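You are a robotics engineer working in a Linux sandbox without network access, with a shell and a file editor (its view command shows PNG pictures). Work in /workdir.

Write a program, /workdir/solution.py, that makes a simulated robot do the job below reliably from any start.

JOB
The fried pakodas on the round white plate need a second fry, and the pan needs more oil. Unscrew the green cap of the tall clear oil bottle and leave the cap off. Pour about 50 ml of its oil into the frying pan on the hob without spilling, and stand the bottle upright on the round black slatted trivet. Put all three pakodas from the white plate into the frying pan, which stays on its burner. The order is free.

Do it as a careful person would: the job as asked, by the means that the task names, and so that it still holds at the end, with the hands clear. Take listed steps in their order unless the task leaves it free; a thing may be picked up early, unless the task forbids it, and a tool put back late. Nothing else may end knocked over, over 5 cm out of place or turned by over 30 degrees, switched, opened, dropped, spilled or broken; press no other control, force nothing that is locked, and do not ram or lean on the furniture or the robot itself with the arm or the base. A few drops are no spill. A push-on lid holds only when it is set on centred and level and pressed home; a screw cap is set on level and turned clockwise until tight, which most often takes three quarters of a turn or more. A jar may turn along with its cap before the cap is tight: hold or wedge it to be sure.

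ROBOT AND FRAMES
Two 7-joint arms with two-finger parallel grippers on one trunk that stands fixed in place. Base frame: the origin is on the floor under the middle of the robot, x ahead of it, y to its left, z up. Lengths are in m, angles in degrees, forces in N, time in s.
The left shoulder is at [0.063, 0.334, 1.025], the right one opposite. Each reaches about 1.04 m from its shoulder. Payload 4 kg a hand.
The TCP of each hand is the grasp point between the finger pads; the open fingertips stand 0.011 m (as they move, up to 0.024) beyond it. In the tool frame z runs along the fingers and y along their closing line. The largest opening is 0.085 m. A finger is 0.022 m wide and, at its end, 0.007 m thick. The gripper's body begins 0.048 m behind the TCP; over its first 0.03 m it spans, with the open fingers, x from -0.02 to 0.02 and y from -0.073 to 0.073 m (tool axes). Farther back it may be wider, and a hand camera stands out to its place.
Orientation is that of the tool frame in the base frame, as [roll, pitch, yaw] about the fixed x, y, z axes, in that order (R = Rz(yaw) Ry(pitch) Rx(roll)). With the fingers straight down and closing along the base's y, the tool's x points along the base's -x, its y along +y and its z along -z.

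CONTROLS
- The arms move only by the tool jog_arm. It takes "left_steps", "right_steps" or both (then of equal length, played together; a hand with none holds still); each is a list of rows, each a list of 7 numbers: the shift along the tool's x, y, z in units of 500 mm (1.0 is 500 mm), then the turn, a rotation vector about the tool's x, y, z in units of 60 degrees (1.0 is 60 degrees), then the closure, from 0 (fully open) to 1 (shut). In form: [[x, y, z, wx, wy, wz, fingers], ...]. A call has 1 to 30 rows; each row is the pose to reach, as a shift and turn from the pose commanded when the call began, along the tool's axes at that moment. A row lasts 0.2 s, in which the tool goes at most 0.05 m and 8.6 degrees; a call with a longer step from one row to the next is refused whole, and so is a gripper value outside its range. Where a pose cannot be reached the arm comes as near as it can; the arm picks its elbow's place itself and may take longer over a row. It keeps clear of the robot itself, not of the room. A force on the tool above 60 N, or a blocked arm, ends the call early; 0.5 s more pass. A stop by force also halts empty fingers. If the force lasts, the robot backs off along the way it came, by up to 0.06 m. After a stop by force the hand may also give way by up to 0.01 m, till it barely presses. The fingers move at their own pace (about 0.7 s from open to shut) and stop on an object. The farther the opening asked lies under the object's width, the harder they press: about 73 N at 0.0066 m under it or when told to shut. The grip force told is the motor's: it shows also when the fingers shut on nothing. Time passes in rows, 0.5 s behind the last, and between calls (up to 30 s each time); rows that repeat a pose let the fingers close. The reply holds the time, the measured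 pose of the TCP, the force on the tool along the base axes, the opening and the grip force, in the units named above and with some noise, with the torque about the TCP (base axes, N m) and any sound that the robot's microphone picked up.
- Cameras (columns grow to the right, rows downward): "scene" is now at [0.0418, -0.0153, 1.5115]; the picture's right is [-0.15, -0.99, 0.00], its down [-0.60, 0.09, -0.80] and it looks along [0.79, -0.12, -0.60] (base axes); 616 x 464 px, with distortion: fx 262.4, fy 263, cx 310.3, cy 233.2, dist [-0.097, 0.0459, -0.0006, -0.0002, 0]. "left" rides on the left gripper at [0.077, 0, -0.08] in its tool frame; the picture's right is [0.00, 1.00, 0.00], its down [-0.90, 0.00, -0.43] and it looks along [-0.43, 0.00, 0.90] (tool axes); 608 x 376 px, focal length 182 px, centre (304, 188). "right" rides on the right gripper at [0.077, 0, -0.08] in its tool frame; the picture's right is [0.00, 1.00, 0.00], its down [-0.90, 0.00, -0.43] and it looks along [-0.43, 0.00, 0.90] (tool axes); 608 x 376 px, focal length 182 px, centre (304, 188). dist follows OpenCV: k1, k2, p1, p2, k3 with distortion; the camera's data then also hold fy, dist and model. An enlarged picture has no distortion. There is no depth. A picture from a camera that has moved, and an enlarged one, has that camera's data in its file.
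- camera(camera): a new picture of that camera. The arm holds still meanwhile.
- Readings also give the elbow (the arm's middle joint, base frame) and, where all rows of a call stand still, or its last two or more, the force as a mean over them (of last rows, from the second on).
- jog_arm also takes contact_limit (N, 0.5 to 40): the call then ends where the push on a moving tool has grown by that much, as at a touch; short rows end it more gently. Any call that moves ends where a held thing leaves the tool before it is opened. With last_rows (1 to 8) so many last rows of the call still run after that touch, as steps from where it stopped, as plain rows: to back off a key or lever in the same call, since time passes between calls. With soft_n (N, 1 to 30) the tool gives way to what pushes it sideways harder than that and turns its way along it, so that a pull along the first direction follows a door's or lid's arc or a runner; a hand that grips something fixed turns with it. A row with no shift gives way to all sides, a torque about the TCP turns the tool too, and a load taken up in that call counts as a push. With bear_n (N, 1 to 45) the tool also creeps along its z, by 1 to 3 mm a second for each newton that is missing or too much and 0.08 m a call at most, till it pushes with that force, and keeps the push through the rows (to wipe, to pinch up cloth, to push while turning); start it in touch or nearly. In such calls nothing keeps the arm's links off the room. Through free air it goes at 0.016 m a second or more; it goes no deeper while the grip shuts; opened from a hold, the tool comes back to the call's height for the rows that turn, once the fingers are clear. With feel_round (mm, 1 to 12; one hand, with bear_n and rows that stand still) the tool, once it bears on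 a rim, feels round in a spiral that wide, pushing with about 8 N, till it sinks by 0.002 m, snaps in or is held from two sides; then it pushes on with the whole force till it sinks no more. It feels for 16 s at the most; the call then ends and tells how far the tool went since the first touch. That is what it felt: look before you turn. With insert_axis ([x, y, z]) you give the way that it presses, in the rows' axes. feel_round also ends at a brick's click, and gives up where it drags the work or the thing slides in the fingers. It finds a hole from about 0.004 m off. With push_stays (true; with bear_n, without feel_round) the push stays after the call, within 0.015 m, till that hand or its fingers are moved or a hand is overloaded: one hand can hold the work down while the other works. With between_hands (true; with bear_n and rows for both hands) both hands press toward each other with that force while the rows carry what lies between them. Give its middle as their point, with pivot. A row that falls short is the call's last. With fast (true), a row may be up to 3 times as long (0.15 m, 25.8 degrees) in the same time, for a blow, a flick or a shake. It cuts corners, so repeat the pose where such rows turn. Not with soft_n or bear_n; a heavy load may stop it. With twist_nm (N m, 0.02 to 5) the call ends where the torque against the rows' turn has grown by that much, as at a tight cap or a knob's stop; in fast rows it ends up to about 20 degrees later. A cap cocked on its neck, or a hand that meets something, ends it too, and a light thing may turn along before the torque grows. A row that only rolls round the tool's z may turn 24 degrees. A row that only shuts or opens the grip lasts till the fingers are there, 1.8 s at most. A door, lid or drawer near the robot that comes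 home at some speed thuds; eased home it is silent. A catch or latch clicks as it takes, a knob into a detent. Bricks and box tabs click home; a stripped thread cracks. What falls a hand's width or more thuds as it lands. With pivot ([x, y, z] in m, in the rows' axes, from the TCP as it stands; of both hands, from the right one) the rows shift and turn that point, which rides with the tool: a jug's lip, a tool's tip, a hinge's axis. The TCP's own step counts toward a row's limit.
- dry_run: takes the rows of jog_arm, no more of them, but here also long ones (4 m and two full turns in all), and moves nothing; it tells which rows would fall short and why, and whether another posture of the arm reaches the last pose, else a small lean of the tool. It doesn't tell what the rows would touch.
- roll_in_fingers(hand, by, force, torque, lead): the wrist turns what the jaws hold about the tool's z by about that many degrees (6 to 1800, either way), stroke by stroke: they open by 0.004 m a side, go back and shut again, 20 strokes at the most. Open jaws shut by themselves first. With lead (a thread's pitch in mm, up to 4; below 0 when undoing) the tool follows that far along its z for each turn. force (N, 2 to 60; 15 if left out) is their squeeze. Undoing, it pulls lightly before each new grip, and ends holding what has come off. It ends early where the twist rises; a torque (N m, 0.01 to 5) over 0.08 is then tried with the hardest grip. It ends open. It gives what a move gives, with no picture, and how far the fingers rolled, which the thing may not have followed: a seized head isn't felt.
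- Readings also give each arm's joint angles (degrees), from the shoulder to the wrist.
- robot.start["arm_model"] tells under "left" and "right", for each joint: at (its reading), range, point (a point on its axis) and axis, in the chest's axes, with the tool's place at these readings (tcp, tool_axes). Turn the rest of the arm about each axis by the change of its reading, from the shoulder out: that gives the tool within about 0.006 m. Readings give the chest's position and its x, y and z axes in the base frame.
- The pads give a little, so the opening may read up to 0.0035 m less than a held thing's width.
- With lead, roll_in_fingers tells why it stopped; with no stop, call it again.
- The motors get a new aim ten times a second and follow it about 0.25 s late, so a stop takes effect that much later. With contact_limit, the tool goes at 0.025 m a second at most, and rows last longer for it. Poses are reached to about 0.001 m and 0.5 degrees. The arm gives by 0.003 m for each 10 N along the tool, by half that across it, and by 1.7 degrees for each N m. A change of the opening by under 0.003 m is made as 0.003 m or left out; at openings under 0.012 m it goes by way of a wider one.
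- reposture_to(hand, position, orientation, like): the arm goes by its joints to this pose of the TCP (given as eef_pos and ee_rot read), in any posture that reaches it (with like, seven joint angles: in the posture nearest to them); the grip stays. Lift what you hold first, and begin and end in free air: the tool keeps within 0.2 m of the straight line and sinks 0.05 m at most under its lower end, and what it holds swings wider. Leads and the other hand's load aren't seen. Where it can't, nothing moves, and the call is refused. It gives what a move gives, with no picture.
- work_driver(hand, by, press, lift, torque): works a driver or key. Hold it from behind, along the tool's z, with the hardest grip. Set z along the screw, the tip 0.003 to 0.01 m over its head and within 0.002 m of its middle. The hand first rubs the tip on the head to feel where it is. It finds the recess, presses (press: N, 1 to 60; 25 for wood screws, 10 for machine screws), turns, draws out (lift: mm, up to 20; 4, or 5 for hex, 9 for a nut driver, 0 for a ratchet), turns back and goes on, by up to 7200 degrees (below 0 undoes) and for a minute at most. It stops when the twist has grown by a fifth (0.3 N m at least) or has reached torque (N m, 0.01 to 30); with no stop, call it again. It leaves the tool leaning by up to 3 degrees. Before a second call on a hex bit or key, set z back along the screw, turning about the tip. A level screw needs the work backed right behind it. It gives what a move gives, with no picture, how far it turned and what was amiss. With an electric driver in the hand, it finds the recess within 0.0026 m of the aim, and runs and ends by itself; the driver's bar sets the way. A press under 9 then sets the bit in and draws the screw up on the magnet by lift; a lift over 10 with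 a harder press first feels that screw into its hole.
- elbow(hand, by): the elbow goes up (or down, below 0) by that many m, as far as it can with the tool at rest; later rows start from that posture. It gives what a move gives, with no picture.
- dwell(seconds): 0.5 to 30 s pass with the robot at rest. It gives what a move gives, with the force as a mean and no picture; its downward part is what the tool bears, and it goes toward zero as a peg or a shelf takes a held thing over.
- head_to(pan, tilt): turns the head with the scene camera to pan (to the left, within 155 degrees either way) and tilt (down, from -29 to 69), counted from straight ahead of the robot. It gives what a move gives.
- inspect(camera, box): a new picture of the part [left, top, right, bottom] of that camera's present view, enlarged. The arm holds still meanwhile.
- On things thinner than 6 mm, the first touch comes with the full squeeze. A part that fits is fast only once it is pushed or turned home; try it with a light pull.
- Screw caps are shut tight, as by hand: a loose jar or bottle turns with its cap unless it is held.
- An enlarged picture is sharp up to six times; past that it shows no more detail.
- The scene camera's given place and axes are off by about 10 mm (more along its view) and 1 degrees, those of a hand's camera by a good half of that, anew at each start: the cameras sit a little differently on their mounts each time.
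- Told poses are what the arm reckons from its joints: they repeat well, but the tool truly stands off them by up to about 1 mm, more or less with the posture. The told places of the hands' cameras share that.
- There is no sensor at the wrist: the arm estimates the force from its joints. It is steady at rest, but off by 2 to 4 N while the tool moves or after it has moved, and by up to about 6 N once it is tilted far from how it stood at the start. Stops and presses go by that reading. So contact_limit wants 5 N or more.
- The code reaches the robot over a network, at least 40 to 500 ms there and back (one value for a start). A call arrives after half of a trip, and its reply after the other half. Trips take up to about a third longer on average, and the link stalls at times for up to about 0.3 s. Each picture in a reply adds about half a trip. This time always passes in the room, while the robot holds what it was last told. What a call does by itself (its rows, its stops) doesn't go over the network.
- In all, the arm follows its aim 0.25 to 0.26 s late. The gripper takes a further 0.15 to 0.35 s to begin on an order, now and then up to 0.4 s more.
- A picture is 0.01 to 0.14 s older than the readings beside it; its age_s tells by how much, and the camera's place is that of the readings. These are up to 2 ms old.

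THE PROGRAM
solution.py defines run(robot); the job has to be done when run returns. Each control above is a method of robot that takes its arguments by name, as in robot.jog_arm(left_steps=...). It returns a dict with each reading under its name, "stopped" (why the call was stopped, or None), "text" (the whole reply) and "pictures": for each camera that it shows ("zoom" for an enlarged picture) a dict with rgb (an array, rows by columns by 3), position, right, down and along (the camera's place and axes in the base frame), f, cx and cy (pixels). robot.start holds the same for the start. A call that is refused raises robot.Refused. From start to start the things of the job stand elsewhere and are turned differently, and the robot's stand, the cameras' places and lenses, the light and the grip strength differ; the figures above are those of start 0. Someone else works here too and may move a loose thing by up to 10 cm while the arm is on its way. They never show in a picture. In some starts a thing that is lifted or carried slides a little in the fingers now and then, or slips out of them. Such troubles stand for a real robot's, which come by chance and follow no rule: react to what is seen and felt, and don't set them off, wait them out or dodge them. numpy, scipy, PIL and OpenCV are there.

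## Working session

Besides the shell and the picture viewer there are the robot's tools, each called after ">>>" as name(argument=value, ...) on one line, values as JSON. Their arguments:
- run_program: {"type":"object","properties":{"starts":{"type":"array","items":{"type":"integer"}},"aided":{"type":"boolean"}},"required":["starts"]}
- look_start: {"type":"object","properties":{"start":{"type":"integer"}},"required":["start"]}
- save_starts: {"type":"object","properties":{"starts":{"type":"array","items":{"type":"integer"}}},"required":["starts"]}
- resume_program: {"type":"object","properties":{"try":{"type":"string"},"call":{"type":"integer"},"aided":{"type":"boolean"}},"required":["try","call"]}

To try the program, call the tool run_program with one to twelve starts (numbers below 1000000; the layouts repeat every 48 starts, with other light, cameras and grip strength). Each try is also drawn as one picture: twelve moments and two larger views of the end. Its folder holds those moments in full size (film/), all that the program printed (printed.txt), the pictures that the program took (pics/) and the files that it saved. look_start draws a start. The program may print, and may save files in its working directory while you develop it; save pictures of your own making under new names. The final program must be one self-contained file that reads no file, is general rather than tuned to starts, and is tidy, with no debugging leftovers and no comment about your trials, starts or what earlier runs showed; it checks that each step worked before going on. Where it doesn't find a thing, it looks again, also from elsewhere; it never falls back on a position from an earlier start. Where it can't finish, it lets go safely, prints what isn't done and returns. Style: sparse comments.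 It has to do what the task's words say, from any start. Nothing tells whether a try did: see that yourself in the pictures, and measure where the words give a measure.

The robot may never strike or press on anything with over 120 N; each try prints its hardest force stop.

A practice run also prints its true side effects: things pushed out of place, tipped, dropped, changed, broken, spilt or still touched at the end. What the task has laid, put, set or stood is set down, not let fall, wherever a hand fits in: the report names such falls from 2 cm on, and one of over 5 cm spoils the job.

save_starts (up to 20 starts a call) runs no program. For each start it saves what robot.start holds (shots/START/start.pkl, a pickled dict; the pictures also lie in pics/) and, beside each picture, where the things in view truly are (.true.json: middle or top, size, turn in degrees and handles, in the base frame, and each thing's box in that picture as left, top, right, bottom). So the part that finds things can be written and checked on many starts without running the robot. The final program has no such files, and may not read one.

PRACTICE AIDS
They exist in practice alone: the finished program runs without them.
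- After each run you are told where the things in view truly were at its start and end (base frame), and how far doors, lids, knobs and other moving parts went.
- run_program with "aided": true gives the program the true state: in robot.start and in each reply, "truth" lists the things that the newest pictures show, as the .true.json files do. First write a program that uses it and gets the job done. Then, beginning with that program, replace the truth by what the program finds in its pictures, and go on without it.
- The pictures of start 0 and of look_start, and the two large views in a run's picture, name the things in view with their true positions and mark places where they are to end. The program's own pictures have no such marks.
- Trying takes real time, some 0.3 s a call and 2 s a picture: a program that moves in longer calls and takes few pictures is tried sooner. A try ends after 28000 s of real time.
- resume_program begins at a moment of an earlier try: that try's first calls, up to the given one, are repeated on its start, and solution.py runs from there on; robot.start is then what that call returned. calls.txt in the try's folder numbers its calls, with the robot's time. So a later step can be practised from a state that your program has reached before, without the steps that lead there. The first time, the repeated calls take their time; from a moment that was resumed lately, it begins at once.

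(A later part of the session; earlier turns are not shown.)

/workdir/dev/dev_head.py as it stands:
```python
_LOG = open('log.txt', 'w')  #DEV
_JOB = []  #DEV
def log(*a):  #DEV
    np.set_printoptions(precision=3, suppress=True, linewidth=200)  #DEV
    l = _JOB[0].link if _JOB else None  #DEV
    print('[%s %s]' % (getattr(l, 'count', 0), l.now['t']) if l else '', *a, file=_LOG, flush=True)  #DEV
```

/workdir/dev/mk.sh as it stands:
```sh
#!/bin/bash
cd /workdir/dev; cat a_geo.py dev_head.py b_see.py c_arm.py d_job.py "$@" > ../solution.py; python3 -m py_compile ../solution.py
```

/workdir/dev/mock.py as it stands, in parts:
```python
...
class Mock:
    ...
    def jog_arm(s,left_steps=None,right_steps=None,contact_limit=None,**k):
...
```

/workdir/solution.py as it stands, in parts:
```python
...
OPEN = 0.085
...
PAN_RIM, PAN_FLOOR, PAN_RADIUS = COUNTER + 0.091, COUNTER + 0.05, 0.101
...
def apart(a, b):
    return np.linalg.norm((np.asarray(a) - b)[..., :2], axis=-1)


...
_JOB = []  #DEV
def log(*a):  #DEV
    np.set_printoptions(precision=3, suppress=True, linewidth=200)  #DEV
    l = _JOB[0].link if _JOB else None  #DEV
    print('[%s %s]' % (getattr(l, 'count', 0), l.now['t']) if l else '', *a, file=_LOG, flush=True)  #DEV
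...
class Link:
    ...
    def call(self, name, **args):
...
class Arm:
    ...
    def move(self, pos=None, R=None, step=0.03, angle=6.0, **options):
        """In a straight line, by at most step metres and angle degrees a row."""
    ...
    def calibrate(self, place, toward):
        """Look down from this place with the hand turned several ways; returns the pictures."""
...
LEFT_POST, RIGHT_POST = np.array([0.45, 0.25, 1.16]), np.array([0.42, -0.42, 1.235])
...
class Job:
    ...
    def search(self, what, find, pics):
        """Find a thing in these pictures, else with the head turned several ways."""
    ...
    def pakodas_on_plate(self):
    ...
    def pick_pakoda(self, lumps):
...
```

```bash
cd /workdir/dev; cat > e12.py <<'E'


def order(arm, w, kind):
    arm.asked = w
    t = arm.link.now['t']
    c = float(1 - w / OPEN)
    if kind == 'A': steps = [[0.0] * 6 + [c]]
    if kind == 'B': steps = [[0.0] * 6 + [c]] * 3
    if kind == 'C': steps = [[0, 0, z / 500, 0, 0, 0, c] for z in (-1.2, -1.8, -1.2, -0.6, 0)]
    r = arm.link.robot.jog_arm(**{arm.hand + '_steps': steps})
    arm.link.now = r
    return [round(r['t'] - t, 1), round(arm.width * 1000, 1), arm.squeeze] + ([r['stopped'][:60]] if r['stopped'] else [])

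def rest(arm):
    r = arm.link.call('dwell', seconds=0.5)
    return [round(arm.width * 1000, 1), arm.squeeze]

def run(robot):
    job = Job(robot); _JOB.append(job)
    rng = np.random.default_rng(list(__import__('os').urandom(4)))
    arm = job.left
    job.plate = job.search('plate', find_plate, arm.calibrate(LEFT_POST, -35))
    job.pan = np.array([0.85, 0, PAN_RIM])
    done = []
    def pinch(width):
        done.append(arm.pos)
        home, R = arm.pos, arm.axes
        log('NEW', round(width * 1000, 1))
        for i in range(200):
            if job.link.now['t'] > 400: break
            kind = str(rng.choice(['A', 'B', 'C']))
            w = round(float(rng.choice([0.0250, 0.0262, 0.0272]) + rng.uniform(-0.0003, 0.0003)), 4)
            wide = arm.width
            a = order(arm, w, kind); b = rest(arm)
            c = order(arm, float(rng.choice([0.033, 0.038])), 'A'); d = rest(arm)
            log('CYC', kind, round(w * 1000, 1), round(wide * 1000, 1), a, b, round(arm.asked * 1000), c, d, 'dz %.1f' % ((arm.pos - home)[2] * 1000))
            if np.linalg.norm(arm.pos - home) > 0.0006: arm.move(home, R)
            if w < 0.0256 and b[1] < 2.5: break
        return False
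    job.pinch = pinch
    for _ in range(5):
        if job.link.now['t'] > 350: break
        lumps = job.pakodas_on_plate()
        fresh = [p for p in lumps if all(apart(p, d) > 0.02 for d in done)]
        if not fresh: break
        first = fresh[int(rng.integers(len(fresh)))]
        job.pan = first
        job.pick_pakoda(lumps)
E
./mk.sh e12.py; python3 -c "import ast;ast.parse(open('/workdir/solution.py').read())"
```

```text
(no output)
```

>>> run_program(starts=[1,3,5,6,10,15,18,21,24,33,36,43])

```text
start 1: the program ran to its end; ended at 405 s after 318 calls; force stops 0; side effects: pakoda broken; pakoda broken; picture: runs/021_start1/film.png
truly, at the start (base frame, m): sunflower oil bottle middle [0.449, -0.299, 1.006], turned 147.0 degrees; frying pan middle [0.804, -0.126, 0.948], turned -114.0 degrees; trivet top [0.471, -0.018, 0.888], turned -108.0 degrees; pakoda middle [0.485, 0.27, 0.889], turned -90.0 degrees; pakoda middle [0.485, 0.19, 0.888], turned -90.0 degrees; pakoda middle [0.55, 0.23, 0.889], turned -90.0 degrees; lid middle [0.449, -0.299, 1.137], turned 147.0 degrees; side plate middle [0.51, 0.23, 0.88], turned -90.0 degrees; trivet middle [0.471, -0.018, 0.879], turned -108.0 degrees
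truly, at the end (base frame, m): sunflower oil bottle middle [0.449, -0.299, 1.006], turned 147.0 degrees; frying pan middle [0.804, -0.126, 0.948], turned -114.0 degrees; trivet top [0.471, -0.018, 0.888], turned -108.0 degrees; pakoda middle [0.488, 0.281, 0.889], turned -90.0 degrees; pakoda middle [0.518, 0.198, 0.888], turned -79.0 degrees; pakoda middle [0.55, 0.231, 0.889], turned -84.0 degrees; side plate middle [0.51, 0.23, 0.88], turned -90.0 degrees; lid middle [0.449, -0.299, 1.137], turned 147.0 degrees; trivet middle [0.471, -0.018, 0.879], turned -108.0 degrees; batter bowl middle [0.78, 0.405, 0.911], turned -90.0 degrees; tablespoon middle [0.76, 0.55, 0.88], turned -8.0 degrees; top drawer middle [0.602, 0.63, 0.752], slid to 0.0 (shut 0.0, open 0.475)
truly, parts that move: top drawer slides from 0 (shut) to 475 (open) mm: 0 at the start, 0 to 0 on the way, 0 at the end; left hob cupboard door turns from 0 (shut) to 108 (open) degrees: 0 at the start, 0 to 0 on the way, 0 at the end

start 3: the program ran to its end; ended at 323 s after 216 calls; force stops 0; side effects: pakoda broken; pakoda broken; pakoda broken; picture: runs/021_start3/film.png
truly, at the start (base frame, m): sunflower oil bottle middle [0.415, -0.327, 1.006], turned -111.0 degrees; frying pan middle [0.804, -0.126, 0.948], turned -114.0 degrees; trivet top [0.547, -0.062, 0.888], turned -119.0 degrees; pakoda middle [0.485, 0.27, 0.889], turned -90.0 degrees; pakoda middle [0.485, 0.19, 0.888], turned -90.0 degrees; pakoda middle [0.55, 0.23, 0.889], turned -90.0 degrees; lid middle [0.415, -0.327, 1.137], turned -111.0 degrees; side plate middle [0.51, 0.23, 0.88], turned -90.0 degrees; trivet middle [0.547, -0.062, 0.879], turned -119.0 degrees
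truly, at the end (base frame, m): sunflower oil bottle middle [0.415, -0.327, 1.006], turned -111.0 degrees; frying pan middle [0.804, -0.126, 0.948], turned -114.0 degrees; trivet top [0.547, -0.062, 0.888], turned -119.0 degrees; pakoda middle [0.484, 0.275, 0.889], turned -97.0 degrees; pakoda middle [0.484, 0.199, 0.888], turned -75.0 degrees; pakoda middle [0.546, 0.233, 0.889], turned -84.0 degrees; side plate middle [0.507, 0.23, 0.88], turned -89.0 degrees; lid middle [0.415, -0.327, 1.137], turned -111.0 degrees; trivet middle [0.547, -0.062, 0.879], turned -119.0 degrees; batter bowl middle [0.78, 0.405, 0.911], turned -90.0 degrees; large burner crown middle [0.826, -0.037, 0.895], turned -90.0 degrees
truly, parts that move: top drawer slides from 0 (shut) to 475 (open) mm: 0 at the start, 0 to 0 on the way, 0 at the end; left hob cupboard door turns from 0 (shut) to 108 (open) degrees: 0 at the start, 0 to 0 on the way, 0 at the end

start 5: the program ran to its end; ended at 253 s after 179 calls; force stops 0; side effects: pakoda broken; pakoda broken; picture: runs/021_start5/film.png
truly, at the start (base frame, m): sunflower oil bottle middle [0.549, -0.44, 1.006], turned 31.0 degrees; frying pan middle [0.804, -0.176, 0.948], turned -114.0 degrees; trivet top [0.514, -0.198, 0.888], turned 71.0 degrees; pakoda middle [0.485, 0.22, 0.889], turned -90.0 degrees; pakoda middle [0.485, 0.14, 0.888], turned -90.0 degrees; pakoda middle [0.55, 0.18, 0.889], turned -90.0 degrees; lid middle [0.549, -0.44, 1.137], turned 31.0 degrees; side plate middle [0.51, 0.18, 0.88], turned -90.0 degrees
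truly, at the end (base frame, m): sunflower oil bottle middle [0.549, -0.44, 1.006], turned 31.0 degrees; frying pan middle [0.804, -0.176, 0.948], turned -114.0 degrees; trivet top [0.514, -0.198, 0.888], turned 71.0 degrees; pakoda middle [0.487, 0.229, 0.889], turned -97.0 degrees; pakoda middle [0.485, 0.147, 0.888], turned -82.0 degrees; pakoda middle [0.55, 0.181, 0.889], turned -89.0 degrees; side plate middle [0.509, 0.18, 0.88], turned -90.0 degrees; batter bowl middle [0.78, 0.355, 0.911], turned -90.0 degrees; lid middle [0.549, -0.44, 1.137], turned 31.0 degrees; trivet middle [0.514, -0.198, 0.879], turned 71.0 degrees; large burner crown middle [0.826, -0.087, 0.895], turned -90.0 degrees
truly, parts that move: top drawer slides from 0 (shut) to 475 (open) mm: 0 at the start, 0 to 0 on the way, 0 at the end; left hob cupboard door turns from 0 (shut) to 108 (open) degrees: 0 at the start, 0 to 0 on the way, 0 at the end

start 6: the program ran to its end; ended at 283 s after 160 calls; force stops 0; side effects: pakoda broken; pakoda broken; pakoda broken; picture: runs/021_start6/film.png
truly, at the start (base frame, m): sunflower oil bottle middle [0.647, -0.511, 1.006], turned -68.0 degrees; frying pan middle [0.854, -0.176, 0.948], turned -114.0 degrees; trivet top [0.595, -0.267, 0.888], turned -177.0 degrees; pakoda middle [0.535, 0.22, 0.889], turned -90.0 degrees; pakoda middle [0.535, 0.14, 0.888], turned -90.0 degrees; pakoda middle [0.6, 0.18, 0.889], turned -90.0 degrees; lid middle [0.647, -0.511, 1.137], turned -68.0 degrees; side plate middle [0.56, 0.18, 0.88], turned -90.0 degrees
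truly, at the end (base frame, m): sunflower oil bottle middle [0.647, -0.511, 1.006], turned -68.0 degrees; frying pan middle [0.854, -0.176, 0.948], turned -114.0 degrees; trivet top [0.595, -0.267, 0.888], turned -177.0 degrees; pakoda middle [0.539, 0.232, 0.889], turned -98.0 degrees; pakoda middle [0.528, 0.173, 0.888], turned -80.0 degrees; pakoda middle [0.599, 0.181, 0.889], turned -86.0 degrees; side plate middle [0.56, 0.18, 0.88], turned -90.0 degrees; batter bowl middle [0.83, 0.355, 0.911], turned -90.0 degrees; lid middle [0.647, -0.511, 1.137], turned -68.0 degrees; large burner crown middle [0.876, -0.087, 0.895], turned -90.0 degrees
truly, parts that move: top drawer slides from 0 (shut) to 475 (open) mm: 0 at the start, 0 to 0 on the way, 0 at the end; left hob cupboard door turns from 0 (shut) to 108 (open) degrees: 0 at the start, 0 to 0 on the way, 0 at the end

start 10: the program ran to its end; ended at 264 s after 160 calls; force stops 0; side effects: pakoda broken; pakoda broken; pakoda broken; picture: runs/021_start10/film.png
truly, at the start (base frame, m): sunflower oil bottle middle [0.416, -0.265, 1.006], turned -13.0 degrees; frying pan middle [0.804, -0.076, 0.948], turned -114.0 degrees; trivet top [0.543, -0.018, 0.888], turned -27.0 degrees; pakoda middle [0.485, 0.32, 0.889], turned -90.0 degrees; pakoda middle [0.485, 0.24, 0.888], turned -90.0 degrees; pakoda middle [0.55, 0.28, 0.889], turned -90.0 degrees; lid middle [0.416, -0.265, 1.137], turned -13.0 degrees; side plate middle [0.51, 0.28, 0.88], turned -90.0 degrees; trivet middle [0.543, -0.018, 0.879], turned -27.0 degrees
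truly, at the end (base frame, m): sunflower oil bottle middle [0.416, -0.265, 1.006], turned -13.0 degrees; frying pan middle [0.804, -0.076, 0.948], turned -114.0 degrees; trivet top [0.543, -0.018, 0.888], turned -27.0 degrees; pakoda middle [0.487, 0.327, 0.888], turned -96.0 degrees; pakoda middle [0.495, 0.266, 0.888], turned -105.0 degrees; pakoda middle [0.548, 0.281, 0.889], turned -108.0 degrees; lid middle [0.416, -0.265, 1.137], turned -13.0 degrees; side plate middle [0.509, 0.281, 0.88], turned -90.0 degrees; trivet middle [0.543, -0.018, 0.879], turned -27.0 degrees; batter bowl middle [0.78, 0.455, 0.911], turned -90.0 degrees; large burner crown middle [0.826, 0.013, 0.895], turned -90.0 degrees
truly, parts that move: top drawer slides from 0 (shut) to 475 (open) mm: 0 at the start, 0 to 0 on the way, 0 at the end; left hob cupboard door turns from 0 (shut) to 108 (open) degrees: 0 at the start, 0 to 0 on the way, 0 at the end

start 15: the program ran to its end; ended at 203 s after 110 calls; force stops 0; side effects: pakoda broken; pakoda broken; pakoda broken; picture: runs/021_start15/film.png
truly, at the start (base frame, m): sunflower oil bottle middle [0.435, -0.448, 1.006], turned -157.0 degrees; frying pan middle [0.754, -0.126, 0.948], turned -114.0 degrees; trivet top [0.438, -0.259, 0.888], turned -110.0 degrees; pakoda middle [0.435, 0.27, 0.889], turned -90.0 degrees; pakoda middle [0.435, 0.19, 0.888], turned -90.0 degrees; pakoda middle [0.5, 0.23, 0.889], turned -90.0 degrees; lid middle [0.435, -0.448, 1.137], turned -156.0 degrees; trivet middle [0.438, -0.259, 0.879], turned -110.0 degrees; side plate middle [0.46, 0.23, 0.88], turned -90.0 degrees
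truly, at the end (base frame, m): sunflower oil bottle middle [0.435, -0.448, 1.006], turned -157.0 degrees; frying pan middle [0.754, -0.126, 0.948], turned -114.0 degrees; trivet top [0.438, -0.259, 0.888], turned -110.0 degrees; pakoda middle [0.434, 0.273, 0.889], turned -87.0 degrees; pakoda middle [0.437, 0.193, 0.888], turned -105.0 degrees; pakoda middle [0.497, 0.232, 0.889], turned -88.0 degrees; side plate middle [0.458, 0.232, 0.88], turned -89.0 degrees; lid middle [0.435, -0.448, 1.137], turned -156.0 degrees; batter bowl middle [0.73, 0.405, 0.911], turned -90.0 degrees; trivet middle [0.438, -0.259, 0.879], turned -110.0 degrees; large burner crown middle [0.776, -0.037, 0.895], turned -90.0 degrees
truly, parts that move: top drawer slides from 0 (shut) to 475 (open) mm: 0 at the start, 0 to 0 on the way, 0 at the end; left hob cupboard door turns from 0 (shut) to 108 (open) degrees: 0 at the start, 0 to 0 on the way, 0 at the end

start 18: the program ran to its end; ended at 272 s after 192 calls; force stops 0; side effects: pakoda broken; pakoda broken; pakoda broken; picture: runs/021_start18/film.png
truly, at the start (base frame, m): sunflower oil bottle middle [0.525, -0.524, 1.006], turned 152.0 degrees; frying pan middle [0.804, -0.176, 0.948], turned -114.0 degrees; trivet top [0.511, -0.071, 0.888], turned 34.0 degrees; pakoda middle [0.485, 0.22, 0.889], turned -90.0 degrees; pakoda middle [0.485, 0.14, 0.888], turned -90.0 degrees; pakoda middle [0.55, 0.18, 0.889], turned -90.0 degrees; lid middle [0.525, -0.524, 1.137], turned 152.0 degrees; side plate middle [0.51, 0.18, 0.88], turned -90.0 degrees; trivet middle [0.511, -0.071, 0.879], turned 34.0 degrees
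truly, at the end (base frame, m): sunflower oil bottle middle [0.525, -0.524, 1.006], turned 152.0 degrees; frying pan middle [0.804, -0.176, 0.948], turned -114.0 degrees; trivet top [0.511, -0.071, 0.888], turned 34.0 degrees; pakoda middle [0.489, 0.223, 0.888], turned -96.0 degrees; pakoda middle [0.501, 0.157, 0.888], turned -141.0 degrees; pakoda middle [0.55, 0.177, 0.889], turned -106.0 degrees; side plate middle [0.509, 0.179, 0.88], turned -91.0 degrees; trivet middle [0.511, -0.071, 0.879], turned 34.0 degrees; batter bowl middle [0.78, 0.355, 0.911], turned -90.0 degrees; large burner crown middle [0.826, -0.087, 0.895], turned -90.0 degrees; lid middle [0.525, -0.524, 1.137], turned 152.0 degrees; tablespoon middle [0.76, 0.5, 0.88], turned -8.0 degrees
truly, parts that move: top drawer slides from 0 (shut) to 475 (open) mm: 0 at the start, 0 to 0 on the way, 0 at the end; left hob cupboard door turns from 0 (shut) to 108 (open) degrees: 0 at the start, 0 to 0 on the way, 0 at the end

start 21: the program ran to its end; ended at 230 s after 154 calls; force stops 0; side effects: pakoda broken; pakoda broken; pakoda broken; picture: runs/021_start21/film.png
truly, at the start (base frame, m): sunflower oil bottle middle [0.346, -0.367, 1.006], turned 167.0 degrees; frying pan middle [0.754, -0.176, 0.948], turned -114.0 degrees; trivet top [0.452, -0.158, 0.888], turned -174.0 degrees; pakoda middle [0.435, 0.22, 0.889], turned -90.0 degrees; pakoda middle [0.435, 0.14, 0.888], turned -90.0 degrees; pakoda middle [0.5, 0.18, 0.889], turned -90.0 degrees; lid middle [0.346, -0.367, 1.137], turned 167.0 degrees; trivet middle [0.452, -0.158, 0.879], turned -174.0 degrees; side plate middle [0.46, 0.18, 0.88], turned -90.0 degrees
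truly, at the end (base frame, m): sunflower oil bottle middle [0.346, -0.367, 1.006], turned 167.0 degrees; frying pan middle [0.754, -0.176, 0.948], turned -114.0 degrees; trivet top [0.452, -0.158, 0.888], turned -174.0 degrees; pakoda middle [0.424, 0.224, 0.887], turned -100.0 degrees; pakoda middle [0.437, 0.139, 0.888], turned -100.0 degrees; pakoda middle [0.497, 0.186, 0.889], turned -79.0 degrees; side plate middle [0.46, 0.18, 0.88], turned -90.0 degrees; lid middle [0.346, -0.367, 1.137], turned 167.0 degrees; batter bowl middle [0.73, 0.355, 0.911], turned -90.0 degrees; trivet middle [0.452, -0.158, 0.879], turned -174.0 degrees; large burner crown middle [0.776, -0.087, 0.895], turned -90.0 degrees
truly, parts that move: top drawer slides from 0 (shut) to 475 (open) mm: 0 at the start, 0 to 0 on the way, 0 at the end; left hob cupboard door turns from 0 (shut) to 108 (open) degrees: 0 at the start, 0 to 0 on the way, 0 at the end

start 24: the program ran to its end; ended at 174 s after 112 calls; force stops 0; side effects: pakoda broken; pakoda broken; pakoda broken; picture: runs/021_start24/film.png
truly, at the start (base frame, m): sunflower oil bottle middle [0.456, -0.384, 1.006], turned 51.0 degrees; frying pan middle [0.854, -0.126, 0.948], turned -114.0 degrees; trivet top [0.6, -0.029, 0.888], turned 37.0 degrees; pakoda middle [0.535, 0.27, 0.889], turned -90.0 degrees; pakoda middle [0.535, 0.19, 0.888], turned -90.0 degrees; pakoda middle [0.6, 0.23, 0.889], turned -90.0 degrees; lid middle [0.456, -0.384, 1.137], turned 51.0 degrees; side plate middle [0.56, 0.23, 0.88], turned -90.0 degrees
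truly, at the end (base frame, m): sunflower oil bottle middle [0.456, -0.384, 1.006], turned 51.0 degrees; frying pan middle [0.854, -0.126, 0.948], turned -114.0 degrees; trivet top [0.6, -0.029, 0.888], turned 37.0 degrees; pakoda middle [0.538, 0.272, 0.888], turned -89.0 degrees; pakoda middle [0.535, 0.206, 0.888], turned -63.0 degrees; pakoda middle [0.603, 0.232, 0.889], turned -82.0 degrees; side plate middle [0.56, 0.23, 0.88], turned -90.0 degrees; lid middle [0.456, -0.384, 1.137], turned 51.0 degrees; trivet middle [0.6, -0.029, 0.879], turned 37.0 degrees; batter bowl middle [0.83, 0.405, 0.911], turned -90.0 degrees; large burner crown middle [0.876, -0.037, 0.895], turned -90.0 degrees
truly, parts that move: top drawer slides from 0 (shut) to 475 (open) mm: 0 at the start, 0 to 0 on the way, 0 at the end; left hob cupboard door turns from 0 (shut) to 108 (open) degrees: 0 at the start, 0 to 0 on the way, 0 at the end

start 33: the program ran to its end; ended at 210 s after 127 calls; force stops 0; side effects: pakoda broken; pakoda broken; pakoda broken; picture: runs/021_start33/film.png
truly, at the start (base frame, m): sunflower oil bottle middle [0.355, -0.407, 1.006], turned 57.0 degrees; frying pan middle [0.754, -0.076, 0.948], turned -114.0 degrees; trivet top [0.476, -0.221, 0.888], turned 21.0 degrees; pakoda middle [0.435, 0.32, 0.889], turned -90.0 degrees; pakoda middle [0.435, 0.24, 0.888], turned -90.0 degrees; pakoda middle [0.5, 0.28, 0.889], turned -90.0 degrees; lid middle [0.355, -0.407, 1.137], turned 57.0 degrees; trivet middle [0.476, -0.221, 0.879], turned 21.0 degrees; side plate middle [0.46, 0.28, 0.88], turned -90.0 degrees
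truly, at the end (base frame, m): sunflower oil bottle middle [0.355, -0.407, 1.006], turned 57.0 degrees; frying pan middle [0.754, -0.076, 0.948], turned -114.0 degrees; trivet top [0.476, -0.221, 0.888], turned 21.0 degrees; pakoda middle [0.435, 0.317, 0.889], turned -88.0 degrees; pakoda middle [0.461, 0.26, 0.888], turned -125.0 degrees; pakoda middle [0.498, 0.28, 0.889], turned -84.0 degrees; side plate middle [0.46, 0.28, 0.88], turned -90.0 degrees; lid middle [0.355, -0.407, 1.137], turned 57.0 degrees; batter bowl middle [0.73, 0.455, 0.911], turned -90.0 degrees; trivet middle [0.476, -0.221, 0.879], turned 21.0 degrees; large burner crown middle [0.776, 0.013, 0.895], turned -90.0 degrees
truly, parts that move: top drawer slides from 0 (shut) to 475 (open) mm: 0 at the start, 0 to 0 on the way, 0 at the end; left hob cupboard door turns from 0 (shut) to 108 (open) degrees: 0 at the start, 0 to 0 on the way, 0 at the end

start 36: the program ran to its end; ended at 315 s after 188 calls; force stops 0; side effects: pakoda broken; pakoda broken; pakoda broken; picture: runs/021_start36/film.png
truly, at the start (base frame, m): sunflower oil bottle middle [0.564, -0.453, 1.006], turned -72.0 degrees; frying pan middle [0.854, -0.176, 0.948], turned -114.0 degrees; trivet top [0.581, -0.123, 0.888], turned -113.0 degrees; pakoda middle [0.535, 0.22, 0.889], turned -90.0 degrees; pakoda middle [0.535, 0.14, 0.888], turned -90.0 degrees; pakoda middle [0.6, 0.18, 0.889], turned -90.0 degrees; lid middle [0.564, -0.453, 1.137], turned -72.0 degrees; side plate middle [0.56, 0.18, 0.88], turned -90.0 degrees
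truly, at the end (base frame, m): sunflower oil bottle middle [0.564, -0.453, 1.006], turned -72.0 degrees; frying pan middle [0.854, -0.176, 0.948], turned -114.0 degrees; trivet top [0.581, -0.123, 0.888], turned -113.0 degrees; pakoda middle [0.537, 0.223, 0.889], turned -97.0 degrees; pakoda middle [0.538, 0.175, 0.888], turned -83.0 degrees; pakoda middle [0.599, 0.182, 0.889], turned -88.0 degrees; side plate middle [0.559, 0.181, 0.88], turned -90.0 degrees; trivet middle [0.581, -0.123, 0.879], turned -113.0 degrees; batter bowl middle [0.83, 0.355, 0.911], turned -90.0 degrees; lid middle [0.564, -0.453, 1.137], turned -72.0 degrees; large burner crown middle [0.876, -0.087, 0.895], turned -90.0 degrees
truly, parts that move: top drawer slides from 0 (shut) to 475 (open) mm: 0 at the start, 0 to 0 on the way, 0 at the end; left hob cupboard door turns from 0 (shut) to 108 (open) degrees: 0 at the start, 0 to 0 on the way, 0 at the end

start 43: the program ran to its end; ended at 407 s after 288 calls; force stops 0; side effects: pakoda broken; pakoda broken; picture: runs/021_start43/film.png
truly, at the start (base frame, m): sunflower oil bottle middle [0.507, -0.346, 1.006], turned 48.0 degrees; frying pan middle [0.854, -0.076, 0.948], turned -114.0 degrees; trivet top [0.54, -0.05, 0.888], turned 175.0 degrees; pakoda middle [0.535, 0.32, 0.889], turned -90.0 degrees; pakoda middle [0.535, 0.24, 0.888], turned -90.0 degrees; pakoda middle [0.6, 0.28, 0.889], turned -90.0 degrees; lid middle [0.507, -0.346, 1.137], turned 48.0 degrees; trivet middle [0.54, -0.05, 0.879], turned 175.0 degrees
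truly, at the end (base frame, m): sunflower oil bottle middle [0.507, -0.346, 1.006], turned 48.0 degrees; frying pan middle [0.854, -0.076, 0.948], turned -114.0 degrees; trivet top [0.54, -0.05, 0.888], turned 175.0 degrees; pakoda middle [0.535, 0.328, 0.889], turned -92.0 degrees; pakoda middle [0.537, 0.241, 0.888], turned -82.0 degrees; pakoda middle [0.599, 0.28, 0.889], turned -87.0 degrees; side plate middle [0.558, 0.278, 0.88], turned -90.0 degrees; lid middle [0.507, -0.346, 1.137], turned 48.0 degrees; batter bowl middle [0.83, 0.455, 0.911], turned -90.0 degrees; trivet middle [0.54, -0.05, 0.879], turned 175.0 degrees; tablespoon middle [0.81, 0.6, 0.88], turned -8.0 degrees; top drawer middle [0.652, 0.68, 0.752], slid to 0.0 (shut 0.0, open 0.475)
truly, parts that move: top drawer slides from 0 (shut) to 475 (open) mm: 0 at the start, 0 to 0 on the way, 0 at the end; left hob cupboard door turns from 0 (shut) to 108 (open) degrees: 0 at the start, 0 to 0 on the way, 0 at the end
```

```bash
cd /workdir/runs; cat > /workdir/dev/cyc.py <<'E'
import re,glob,sys
import numpy as np
from collections import defaultdict
B=sys.argv[1]
allr=[]
for f in sorted(glob.glob(f'/workdir/runs/{B}_start*/log.txt')):
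    s=f.split('start')[1].split('/')[0]; seq=[]; seqs=[]
    for l in open(f):
        if ' NEW ' in l: seq=[]; seqs.append((l.split()[-1],seq))
        m=re.search(r'CYC (\w+) (\S+) (\S+) (\[.*?\]) (\[.*?\]) (\d+) (\[.*?\]) (\[.*?\]) dz (\S+)',l)
        if m: seq.append(dict(k=m[1],w=float(m[2]),wide=float(m[3]),a=eval(m[4]),b=eval(m[5]),o=int(m[6]),c=eval(m[7]),d=eval(m[8]),dz=float(m[9]),s=s))
    allr+= [(s,w,q) for w,q in seqs]
if __name__=='__main__':
    for s,w,q in allr:
        print(f'{s:>2} w{w} n{len(q)}:',' '.join(f"{r['k']}{r['w']}<{r['wide']:.0f}>{r['b'][0]}/{r['b'][1]}"+('S' if len(r['a'])>3 else '')+(f"(t{r['a'][0]})" if r['a'][0]>2.6 else '') for r in q[-7:]))
E
python3 /workdir/dev/cyc.py 021
```

```text
 1 w29.3 n6: A27.5<37>28.3/4.1 C25.9<33>28.1/6.9 C27.4<38>28.3/4.4 B27.5<33>27.6/0.0S C26.4<38>26.8/0.2 C24.9<33>25.2/1.2
 1 w33.0 n12: A26.3<32>34.3/1.1 A26.5<33>26.8/0.1 B26.1<38>25.5/0.2 C25.9<33>25.5/0.0 A27.4<38>28.1/0.7 C26.1<38>25.5/0.1 B24.7<38>25.2/1.2
 1 w30.9 n43: A26.2<38>27.3/2.7 A27.4<33>27.6/1.7 C26.9<38>27.6/1.4 C27.4<38>27.6/0.9 B25.3<38>27.3/5.1 A26.5<38>27.6/2.6 B27.2<33>27.6/2.1
10 w30.2 n6: C24.9<38>25.9/5.8S B27.3<33>27.4/0.0 A25.2<38>26.3/3.5 C24.9<33>25.9/4.9 B26.4<34>26.6/0.9 C25.1<33>24.8/0.0S
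10 w29.6 n7: C26.3<38>28.1/6.9 A26.0<38>28.1/7.9 C27.1<38>28.5/5.3 B27.3<38>27.8/0.1S B26.0<38>26.3/0.4 C27.0<33>27.8/0.1 C25.0<38>25.2/1.1
10 w32.1 n9: C27.1<38>26.6/0.0 B26.2<33>27.4/0.0 A26.9<38>27.4/0.2 A27.2<33>27.4/0.2 A26.1<33>26.3/0.0 B27.0<33>27.8/0.1 A25.3<33>25.5/0.4
15 w29.9 n1: B24.9<38>25.2/0.2S
15 w33.1 n6: C25.2<41>26.8/8.5 B25.9<38>26.8/8.0 A27.1<38>28.0/2.3 C26.0<33>26.4/0.3S A27.2<33>27.6/0.4 A25.2<34>25.6/0.1
15 w30.7 n6: A25.9<39>26.0/0.0 A26.0<38>26.0/0.6 A27.0<33>27.2/0.5 C26.4<33>26.0/0.1 C26.3<33>26.0/0.4 C24.7<33>25.2/0.0
18 w32.9 n7: A27.5<41>27.9/1.7 C25.9<38>27.2/5.9 B26.3<34>26.4/0.1S B26.2<38>26.4/0.1 B25.9<33>26.4/0.6 C26.4<34>26.4/0.4 C25.0<34>25.6/0.0
18 w31.3 n8: B27.0<33>27.6/1.8 B27.0<38>26.8/8.5 B27.4<33>26.8/7.5 C27.2<38>27.6/2.1 C25.9<38>26.4/0.2S C26.9<38>26.4/0.2 C24.7<38>24.3/0.1
18 w33.1 n4: A26.4<41>30.0/19.6 A27.3<33>30.4/11.7 C26.4<38>26.4/0.0 B25.0<34>25.6/0.1
18 w30.9 n7: A27.0<39>27.9/11.1 A25.3<32>27.6/8.1 B26.2<38>27.9/8.0 C26.9<38>28.3/4.4 B27.3<38>27.9/0.2S A27.2<33>26.8/0.0 A25.1<33>25.6/0.6
21 w33.4 n4: A26.5<41>27.5/3.8 B27.3<38>27.9/0.7 A27.2<38>27.5/2.1 B25.1<33>25.2/0.0S
21 w29.9 n12: B25.0<33>27.5/15.1 B26.9<38>27.9/9.0 B25.1<33>27.5/11.9 A26.3<34>27.9/9.9 C26.0<38>27.9/9.5 C26.1<38>27.9/8.0 B24.7<33>24.5/0.0S
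21 w31.8 n7: C27.4<40>27.5/1.2 C25.0<33>26.5/14.2 B27.3<38>27.9/1.4 A27.0<34>26.9/9.6 C26.1<33>27.2/5.2 A26.0<38>26.5/0.2S A25.0<38>25.5/0.1
24 w30.6 n3: B27.0<38>28.3/4.3 C26.5<33>26.9/0.1S(t2.8) C24.9<33>24.8/0.4
24 w33.8 n8: B26.0<38>25.9/0.0S A26.3<33>25.9/0.0 B27.1<33>26.9/0.4 B26.1<33>25.9/0.0 A27.1<38>27.3/0.2 A27.0<38>27.3/0.6 B25.0<38>25.2/0.5
24 w32.7 n2: C27.2<40>27.6/1.2 B25.0<38>25.5/0.5S
 3 w30.1 n11: C24.9<33>28.1/12.7 B26.0<34>26.4/0.1S B27.5<38>27.6/0.1 C26.2<38>26.4/0.1 A27.4<34>27.6/0.1 C27.2<34>27.6/0.0 A25.2<38>25.6/0.6
 3 w31.4 n20: B27.1<38>28.1/1.0 C25.2<38>26.8/8.6 C25.9<38>26.8/4.5 A27.4<33>27.6/1.1 C27.0<38>27.6/1.4 C24.7<38>26.8/8.7 C25.2<38>25.2/0.1S
 3 w33.5 n7: A26.1<41>27.6/4.4 A27.3<38>26.8/8.4 B24.9<33>26.8/8.2 C26.3<33>27.2/4.3 A26.3<33>26.0/0.5 A25.9<38>26.0/0.1 B24.8<38>24.8/0.1
33 w33.0 n8: B24.9<33>29.2/21.5 A26.0<34>29.2/18.7 A25.1<34>28.4/19.2 A27.3<38>29.2/7.7 C26.0<38>28.9/11.6 A27.3<38>27.5/0.0 B25.1<38>25.7/1.7
33 w32.7 n5: C27.4<41>27.5/2.0 C25.2<33>26.7/6.8 B24.7<38>26.5/12.0 B26.1<38>26.5/0.8S C25.0<33>25.7/0.3
33 w35.4 n1: A24.9<43>25.7/0.6
36 w34.5 n7: B27.0<42>26.8/6.4 A27.3<38>27.6/2.0 A27.3<38>27.9/0.2S C27.0<33>26.8/0.4 B25.9<33>26.0/0.4 B27.5<33>27.9/0.2 C24.8<38>25.3/0.8
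36 w30.3 n12: B26.0<33>26.4/0.3 B26.4<38>26.4/0.4 C26.0<38>26.4/0.1 C24.8<34>25.6/3.2 C26.2<33>26.0/1.0 C26.1<38>26.4/0.0 C25.2<33>26.0/2.1
36 w32.2 n5: A26.3<40>27.6/3.2 B24.8<33>26.8/7.3 B27.0<33>27.6/2.0 C26.1<38>26.4/0.2S C24.9<34>24.3/0.1
36 w31.7 n4: A27.2<40>27.2/0.3 B27.1<38>27.6/0.1 B27.0<38>27.6/0.2 C25.2<33>25.6/0.1
43 w29.7 n7: C25.9<38>27.9/8.9 B25.1<33>27.9/11.2 C25.1<33>27.9/11.8 A24.7<33>27.9/12.0 A26.3<33>26.4/1.5 A27.3<38>26.7/0.1 C25.1<38>25.5/1.0
43 w33.4 n1: A24.9<41>28.8/0.0
43 w31.5 n47: B26.0<38>27.3/5.3 A27.5<38>27.6/0.9 C27.0<38>27.6/0.8 A26.1<38>27.6/5.2 A25.0<34>26.7/15.4 C27.4<33>27.6/1.9 C27.2<33>27.6/1.0
 5 w30.5 n6: A27.4<38>28.8/4.7 A26.5<33>27.6/9.5 C27.0<33>28.3/5.3 B27.2<33>27.1/0.0S C27.1<38>27.1/0.0 B25.0<38>25.6/0.1
 5 w33.5 n6: B26.2<41>27.1/4.1 A24.9<38>26.8/8.3 B26.4<38>27.1/4.7 C25.0<33>26.8/8.6 A25.2<33>27.1/7.0 A25.1<38>31.9/0.9S
 5 w32.1 n18: A26.2<38>26.8/2.2 B27.4<33>27.6/0.4(t5.9) A26.2<34>26.8/2.0 A27.2<38>27.6/0.2 C26.4<38>27.1/1.1 C24.9<38>26.4/5.5 A25.2<33>25.2/0.4S
 6 w30.6 n2: C27.1<38>25.2/0.5 A25.2<38>25.2/1.4
 6 w33.9 n12: A27.4<34>27.6/0.2 B27.2<38>27.6/0.2 B27.5<38>27.6/0.0 B26.3<33>26.8/0.0 C26.0<38>25.5/0.1 B27.5<38>27.6/0.8 C25.2<33>24.7/0.0
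 6 w31.8 n9: A27.4<33>28.1/0.1 B27.0<38>27.6/1.7 A26.2<33>27.3/2.9 C26.2<33>26.8/7.8 A26.1<33>26.0/0.0S A26.1<33>26.0/0.1 A24.7<38>24.7/0.0
```

```bash
cd /workdir/dev; python3 - 021 <<'E'
import sys; sys.argv=['x','021']
from cyc import *
from collections import Counter
print('reopen 33',sorted(Counter(r['d'][0] for s,w,q in allr for r in q if r['o']==33).items()))
print('reopen 38',sorted(Counter(r['d'][0] for s,w,q in allr for r in q if r['o']==38).items()))
print('a!=b',[(r['k'],r['w'],r['a'],r['b']) for s,w,q in allr for r in q if abs(r['a'][1]-r['b'][0])>0.5][:12])
print('dz',Counter(round(r['dz']) for s,w,q in allr for r in q))
for s,w,q in allr:
    if len(q)>40: print(s,' '.join(f"{r['k']}{r['w']}<{r['wide']:.0f}>{r['b'][0]}/{r['b'][1]}" for r in sorted(q,key=lambda r:r['w'])))
print('times S', [(r['k'],r['a'][0],r['a'][3][:18]) for s,w,q in allr for r in q if len(r['a'])>3])
print({k:np.percentile([r['a'][0] for s,w,q in allr for r in q if len(r['a'])==3 and r['k']==k],[5,50,95]) for k in 'ABC'})
E
cd ../runs; for s in 1 43 15 24; do grep -E "touch|lump yaw" 021_start$s/log.txt | cut -c1-170; echo; done
```

```text
reopen 33 [(32.4, 2), (32.5, 2), (32.6, 8), (32.7, 15), (32.8, 33), (32.9, 25), (33.1, 5), (33.2, 17), (33.3, 50), (33.5, 14), (33.6, 16), (33.7, 4)]
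reopen 38 [(37.5, 7), (37.6, 13), (37.7, 16), (37.9, 4), (38.0, 27), (38.1, 21), (38.3, 2), (38.4, 43), (38.5, 22)]
a!=b [('A', 26.3, [1.1, 26.8, 14.7], [34.3, 1.1]), ('A', 26.4, [1.8, 35.6, 1.5, 'stopped in row 1 (left hand): the held thing left the tool; '], [26.8, 9.5]), ('B', 24.9, [2.4, 28.8, 0.0, 'stopped in row 3 (left hand): the held thing left the tool; '], [25.2, 0.2]), ('A', 25.9, [1.4, 24.0, 44.4], [26.0, 0.0]), ('B', 26.0, [2.1, 36.0, 0.8, 'stopped in row 3 (left hand): the held thing left the tool; '], [26.4, 0.1]), ('A', 27.3, [1.3, 28.4, 17.8], [27.5, 0.0]), ('A', 24.9, [1.4, 22.7, 50.5], [25.7, 0.6]), ('B', 27.2, [2.1, 36.5, 0.1, 'stopped in row 3 (left hand): the held thing left the tool; '], [27.2, 0.1]), ('A', 26.3, [1.2, 27.3, 28.0], [26.4, 1.5]), ('A', 24.9, [1.5, 26.4, 21.3], [28.8, 0.0]), ('A', 25.0, [1.1, 26.1, 20.2], [26.7, 15.4]), ('A', 25.1, [2.3, 27.1, 8.5, 'stopped in row 1 (left hand): the held thing left the tool; '], [31.9, 0.9])]
dz Counter({0: 310, 1: 20, -1: 16})
1 C24.7<38>26.8/7.8 C24.8<38>26.8/6.8 C24.8<33>26.8/7.4 B24.8<33>27.3/7.3 B24.9<33>26.8/5.8 B24.9<38>26.8/7.8 A24.9<38>26.8/5.8 A25.0<39>27.3/5.6 A25.0<33>26.8/7.3 A25.2<33>27.3/5.5 B25.3<38>27.3/6.1 B25.3<38>27.3/5.1 A26.0<34>27.3/5.0 C26.0<33>27.3/4.2 B26.1<33>27.3/4.3 B26.1<33>27.3/4.9 A26.2<38>27.3/3.5 A26.2<38>27.3/2.7 A26.3<38>27.6/3.0 B26.4<38>27.3/3.0 A26.4<33>26.8/9.5 B26.4<33>27.6/2.5 C26.5<33>27.6/3.4 A26.5<38>27.6/2.6 C26.9<34>27.6/3.1 C26.9<38>27.6/1.4 C27.0<38>27.6/2.2 B27.0<38>28.1/1.2 C27.0<33>27.6/0.7 A27.0<33>27.6/2.9 C27.1<33>28.1/0.6 A27.2<33>28.1/1.4 C27.2<38>27.6/0.7 A27.2<33>27.6/1.7 B27.2<33>27.6/2.1 B27.3<34>28.1/0.4 A27.4<33>28.1/1.3 C27.4<33>27.6/1.9 B27.4<33>28.1/0.7 C27.4<38>27.6/1.4 A27.4<33>27.6/1.7 C27.4<38>27.6/0.9 A27.5<33>27.6/2.1
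43 B24.7<38>26.7/7.8 C24.7<33>27.3/7.3 C24.8<38>26.7/8.0 A24.9<40>26.7/7.5 A24.9<32>26.7/8.1 A25.0<38>26.7/5.9 B25.0<38>26.7/5.7 C25.0<33>26.7/7.4 A25.0<34>26.7/15.4 C25.1<38>26.7/7.0 B25.1<33>27.3/7.0 C25.2<38>26.7/6.9 C25.2<33>27.3/5.5 B25.3<38>26.7/6.5 A25.3<33>26.7/6.7 C26.0<33>27.3/3.1 A26.0<33>27.3/3.3 C26.0<33>27.3/4.5 B26.0<38>27.3/5.3 C26.1<33>27.6/3.5 A26.1<38>27.3/4.6 B26.1<33>27.6/3.4 C26.1<38>27.3/3.8 A26.1<38>27.6/5.2 C26.2<38>27.3/4.0 B26.3<38>27.6/2.8 C26.3<33>27.3/3.3 B26.3<38>26.7/7.9 A26.4<33>27.6/2.9 A26.4<33>27.3/3.7 B26.5<33>27.6/2.0 C26.9<33>27.6/1.3 A27.0<33>27.6/1.9 A27.0<33>27.9/1.4 C27.0<33>27.6/0.7 A27.0<33>27.6/2.2 C27.0<38>27.6/0.8 B27.1<33>27.6/1.5 B27.1<38>27.6/2.0 C27.2<33>27.6/1.0 A27.3<33>28.8/8.4 A27.3<32>27.9/0.6 C27.4<33>27.6/1.8 A27.4<33>27.6/1.7 C27.4<33>27.6/1.9 A27.5<38>27.9/0.3 A27.5<38>27.6/0.9
times S [('B', 1.9, 'stopped in row 3 ('), ('A', 1.8, 'stopped in row 1 ('), ('C', 2.4, 'stopped in row 5 ('), ('C', 2.1, 'stopped in row 5 ('), ('B', 2.0, 'stopped in row 3 ('), ('C', 2.0, 'stopped in row 5 ('), ('B', 2.4, 'stopped in row 3 ('), ('C', 2.4, 'stopped in row 5 ('), ('B', 2.4, 'stopped in row 3 ('), ('C', 1.9, 'stopped in row 5 ('), ('B', 2.1, 'stopped in row 3 ('), ('B', 2.1, 'stopped in row 3 ('), ('B', 2.0, 'stopped in row 3 ('), ('A', 2.1, 'stopped in row 1 ('), ('C', 2.8, 'stopped in row 5 ('), ('B', 2.2, 'stopped in row 3 ('), ('B', 2.3, 'stopped in row 3 ('), ('B', 2.1, 'stopped in row 3 ('), ('C', 2.1, 'stopped in row 5 ('), ('B', 1.9, 'stopped in row 3 ('), ('A', 1.9, 'stopped in row 1 ('), ('B', 2.1, 'stopped in row 3 ('), ('C', 2.2, 'stopped in row 5 ('), ('C', 2.6, 'stopped in row 5 ('), ('B', 2.1, 'stopped in row 3 ('), ('A', 2.3, 'stopped in row 1 ('), ('A', 2.0, 'stopped in row 1 ('), ('B', 2.3, 'stopped in row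 3 ('), ('C', 2.5, 'stopped in row 5 ('), ('A', 2.4, 'stopped in row 1 (')]
{'A': array([1.1, 1.3, 1.6]), 'B': array([1.44, 1.7 , 2.1 ]), 'C': array([1.5, 1.7, 1.9])}
[16 31.9]  lump yaw -80 width 0.0293 [0.549 0.23  0.888]
[21 41.8]  touch 0.8767 [np.float64(0.06269891075207827), np.float64(0.018094018080986755)] [-1.0, -0.5, 2.2] [ 0.223  0.335 10.6  ]
[46 90.6]  lump yaw -79 width 0.0330 [0.485 0.189 0.888]
[51 99.5]  touch 0.8804 [np.float64(0.03580673414628759), np.float64(0.06600969223690097)] [1.0, -0.1, 3.9] [-0.02  -0.123 13.7  ]
[86 173.8]  lump yaw -89 width 0.0309 [0.485 0.268 0.888]
[91 183.5]  touch 0.8766 [np.float64(0.0395884474601713), np.float64(0.06179301556085279)] [-0.5, 0.4, 4.1] [ 0.034 -0.108 10.2  ]

[16 34.5]  lump yaw -82 width 0.0297 [0.602 0.281 0.888]
[21 45.4]  touch 0.8767 [np.float64(0.06043386934764069), np.float64(0.014497181523858588)] [-0.7, 1.0, 1.3] [ 0.431  0.125 10.4  ]
[50 104.2]  lump yaw -79 width 0.0334 [0.537 0.24  0.888]
[55 114.7]  touch 0.8767 [np.float64(0.034661295987447105), np.float64(0.06747947201785602)] [0.6, 0.8, 1.3] [ 0.375  0.883 10.   ]
[67 137.8]  lump yaw -82 width 0.0315 [0.535 0.317 0.888]
[72 148.6]  touch 0.8768 [np.float64(0.04254697436149641), np.float64(0.06314573799835917)] [-1.2, 1.5, 1.7] [-0.333 -0.406 10.3  ]

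[16 37.9]  lump yaw -81 width 0.0299 [0.498 0.232 0.888]
[21 49.9]  touch 0.8760 [np.float64(0.0612441941325453), np.float64(0.015426682739654588)] [0.0, -0.6, 0.8] [ 0.309 -0.019  9.7  ]
[33 76.8]  lump yaw -97 width 0.0331 [0.434 0.191 0.888]
[38 89.1]  touch 0.8760 [np.float64(0.04287994345664463), np.float64(0.0625963193614529)] [-1.2, -0.1, 0.0] [ 0.362 -0.356  9.4  ]
[61 146.0]  lump yaw -90 width 0.0307 [0.433 0.27  0.888]
[66 158.4]  touch 0.8762 [np.float64(0.03962437111366254), np.float64(0.06385210369781494)] [-0.9, -0.2, -0.4] [ 0.204 -0.462  9.9  ]

[16 33.1]  lump yaw -79 width 0.0306 [0.601 0.231 0.888]
[21 42.9]  touch 0.8764 [np.float64(0.06338272120811651), np.float64(0.01788162773974918)] [-0.6, -1.5, 5.9] [ 0.663  0.064 10.1  ]
[40 79.9]  lump yaw -81 width 0.0338 [0.536 0.19  0.888]
[45 89.2]  touch 0.8788 [np.float64(0.03531294117610991), np.float64(0.06504389383962539)] [1.1, -0.5, 1.5] [ 0.617  0.657 12.   ]
[71 144.6]  lump yaw -80 width 0.0327 [0.536 0.269 0.888]
[76 154.8]  touch 0.8767 [np.float64(0.04410801097828703), np.float64(0.059834506922521936)] [-0.5, 0.2, 2.6] [ 0.502  0.353 10.1  ]
```

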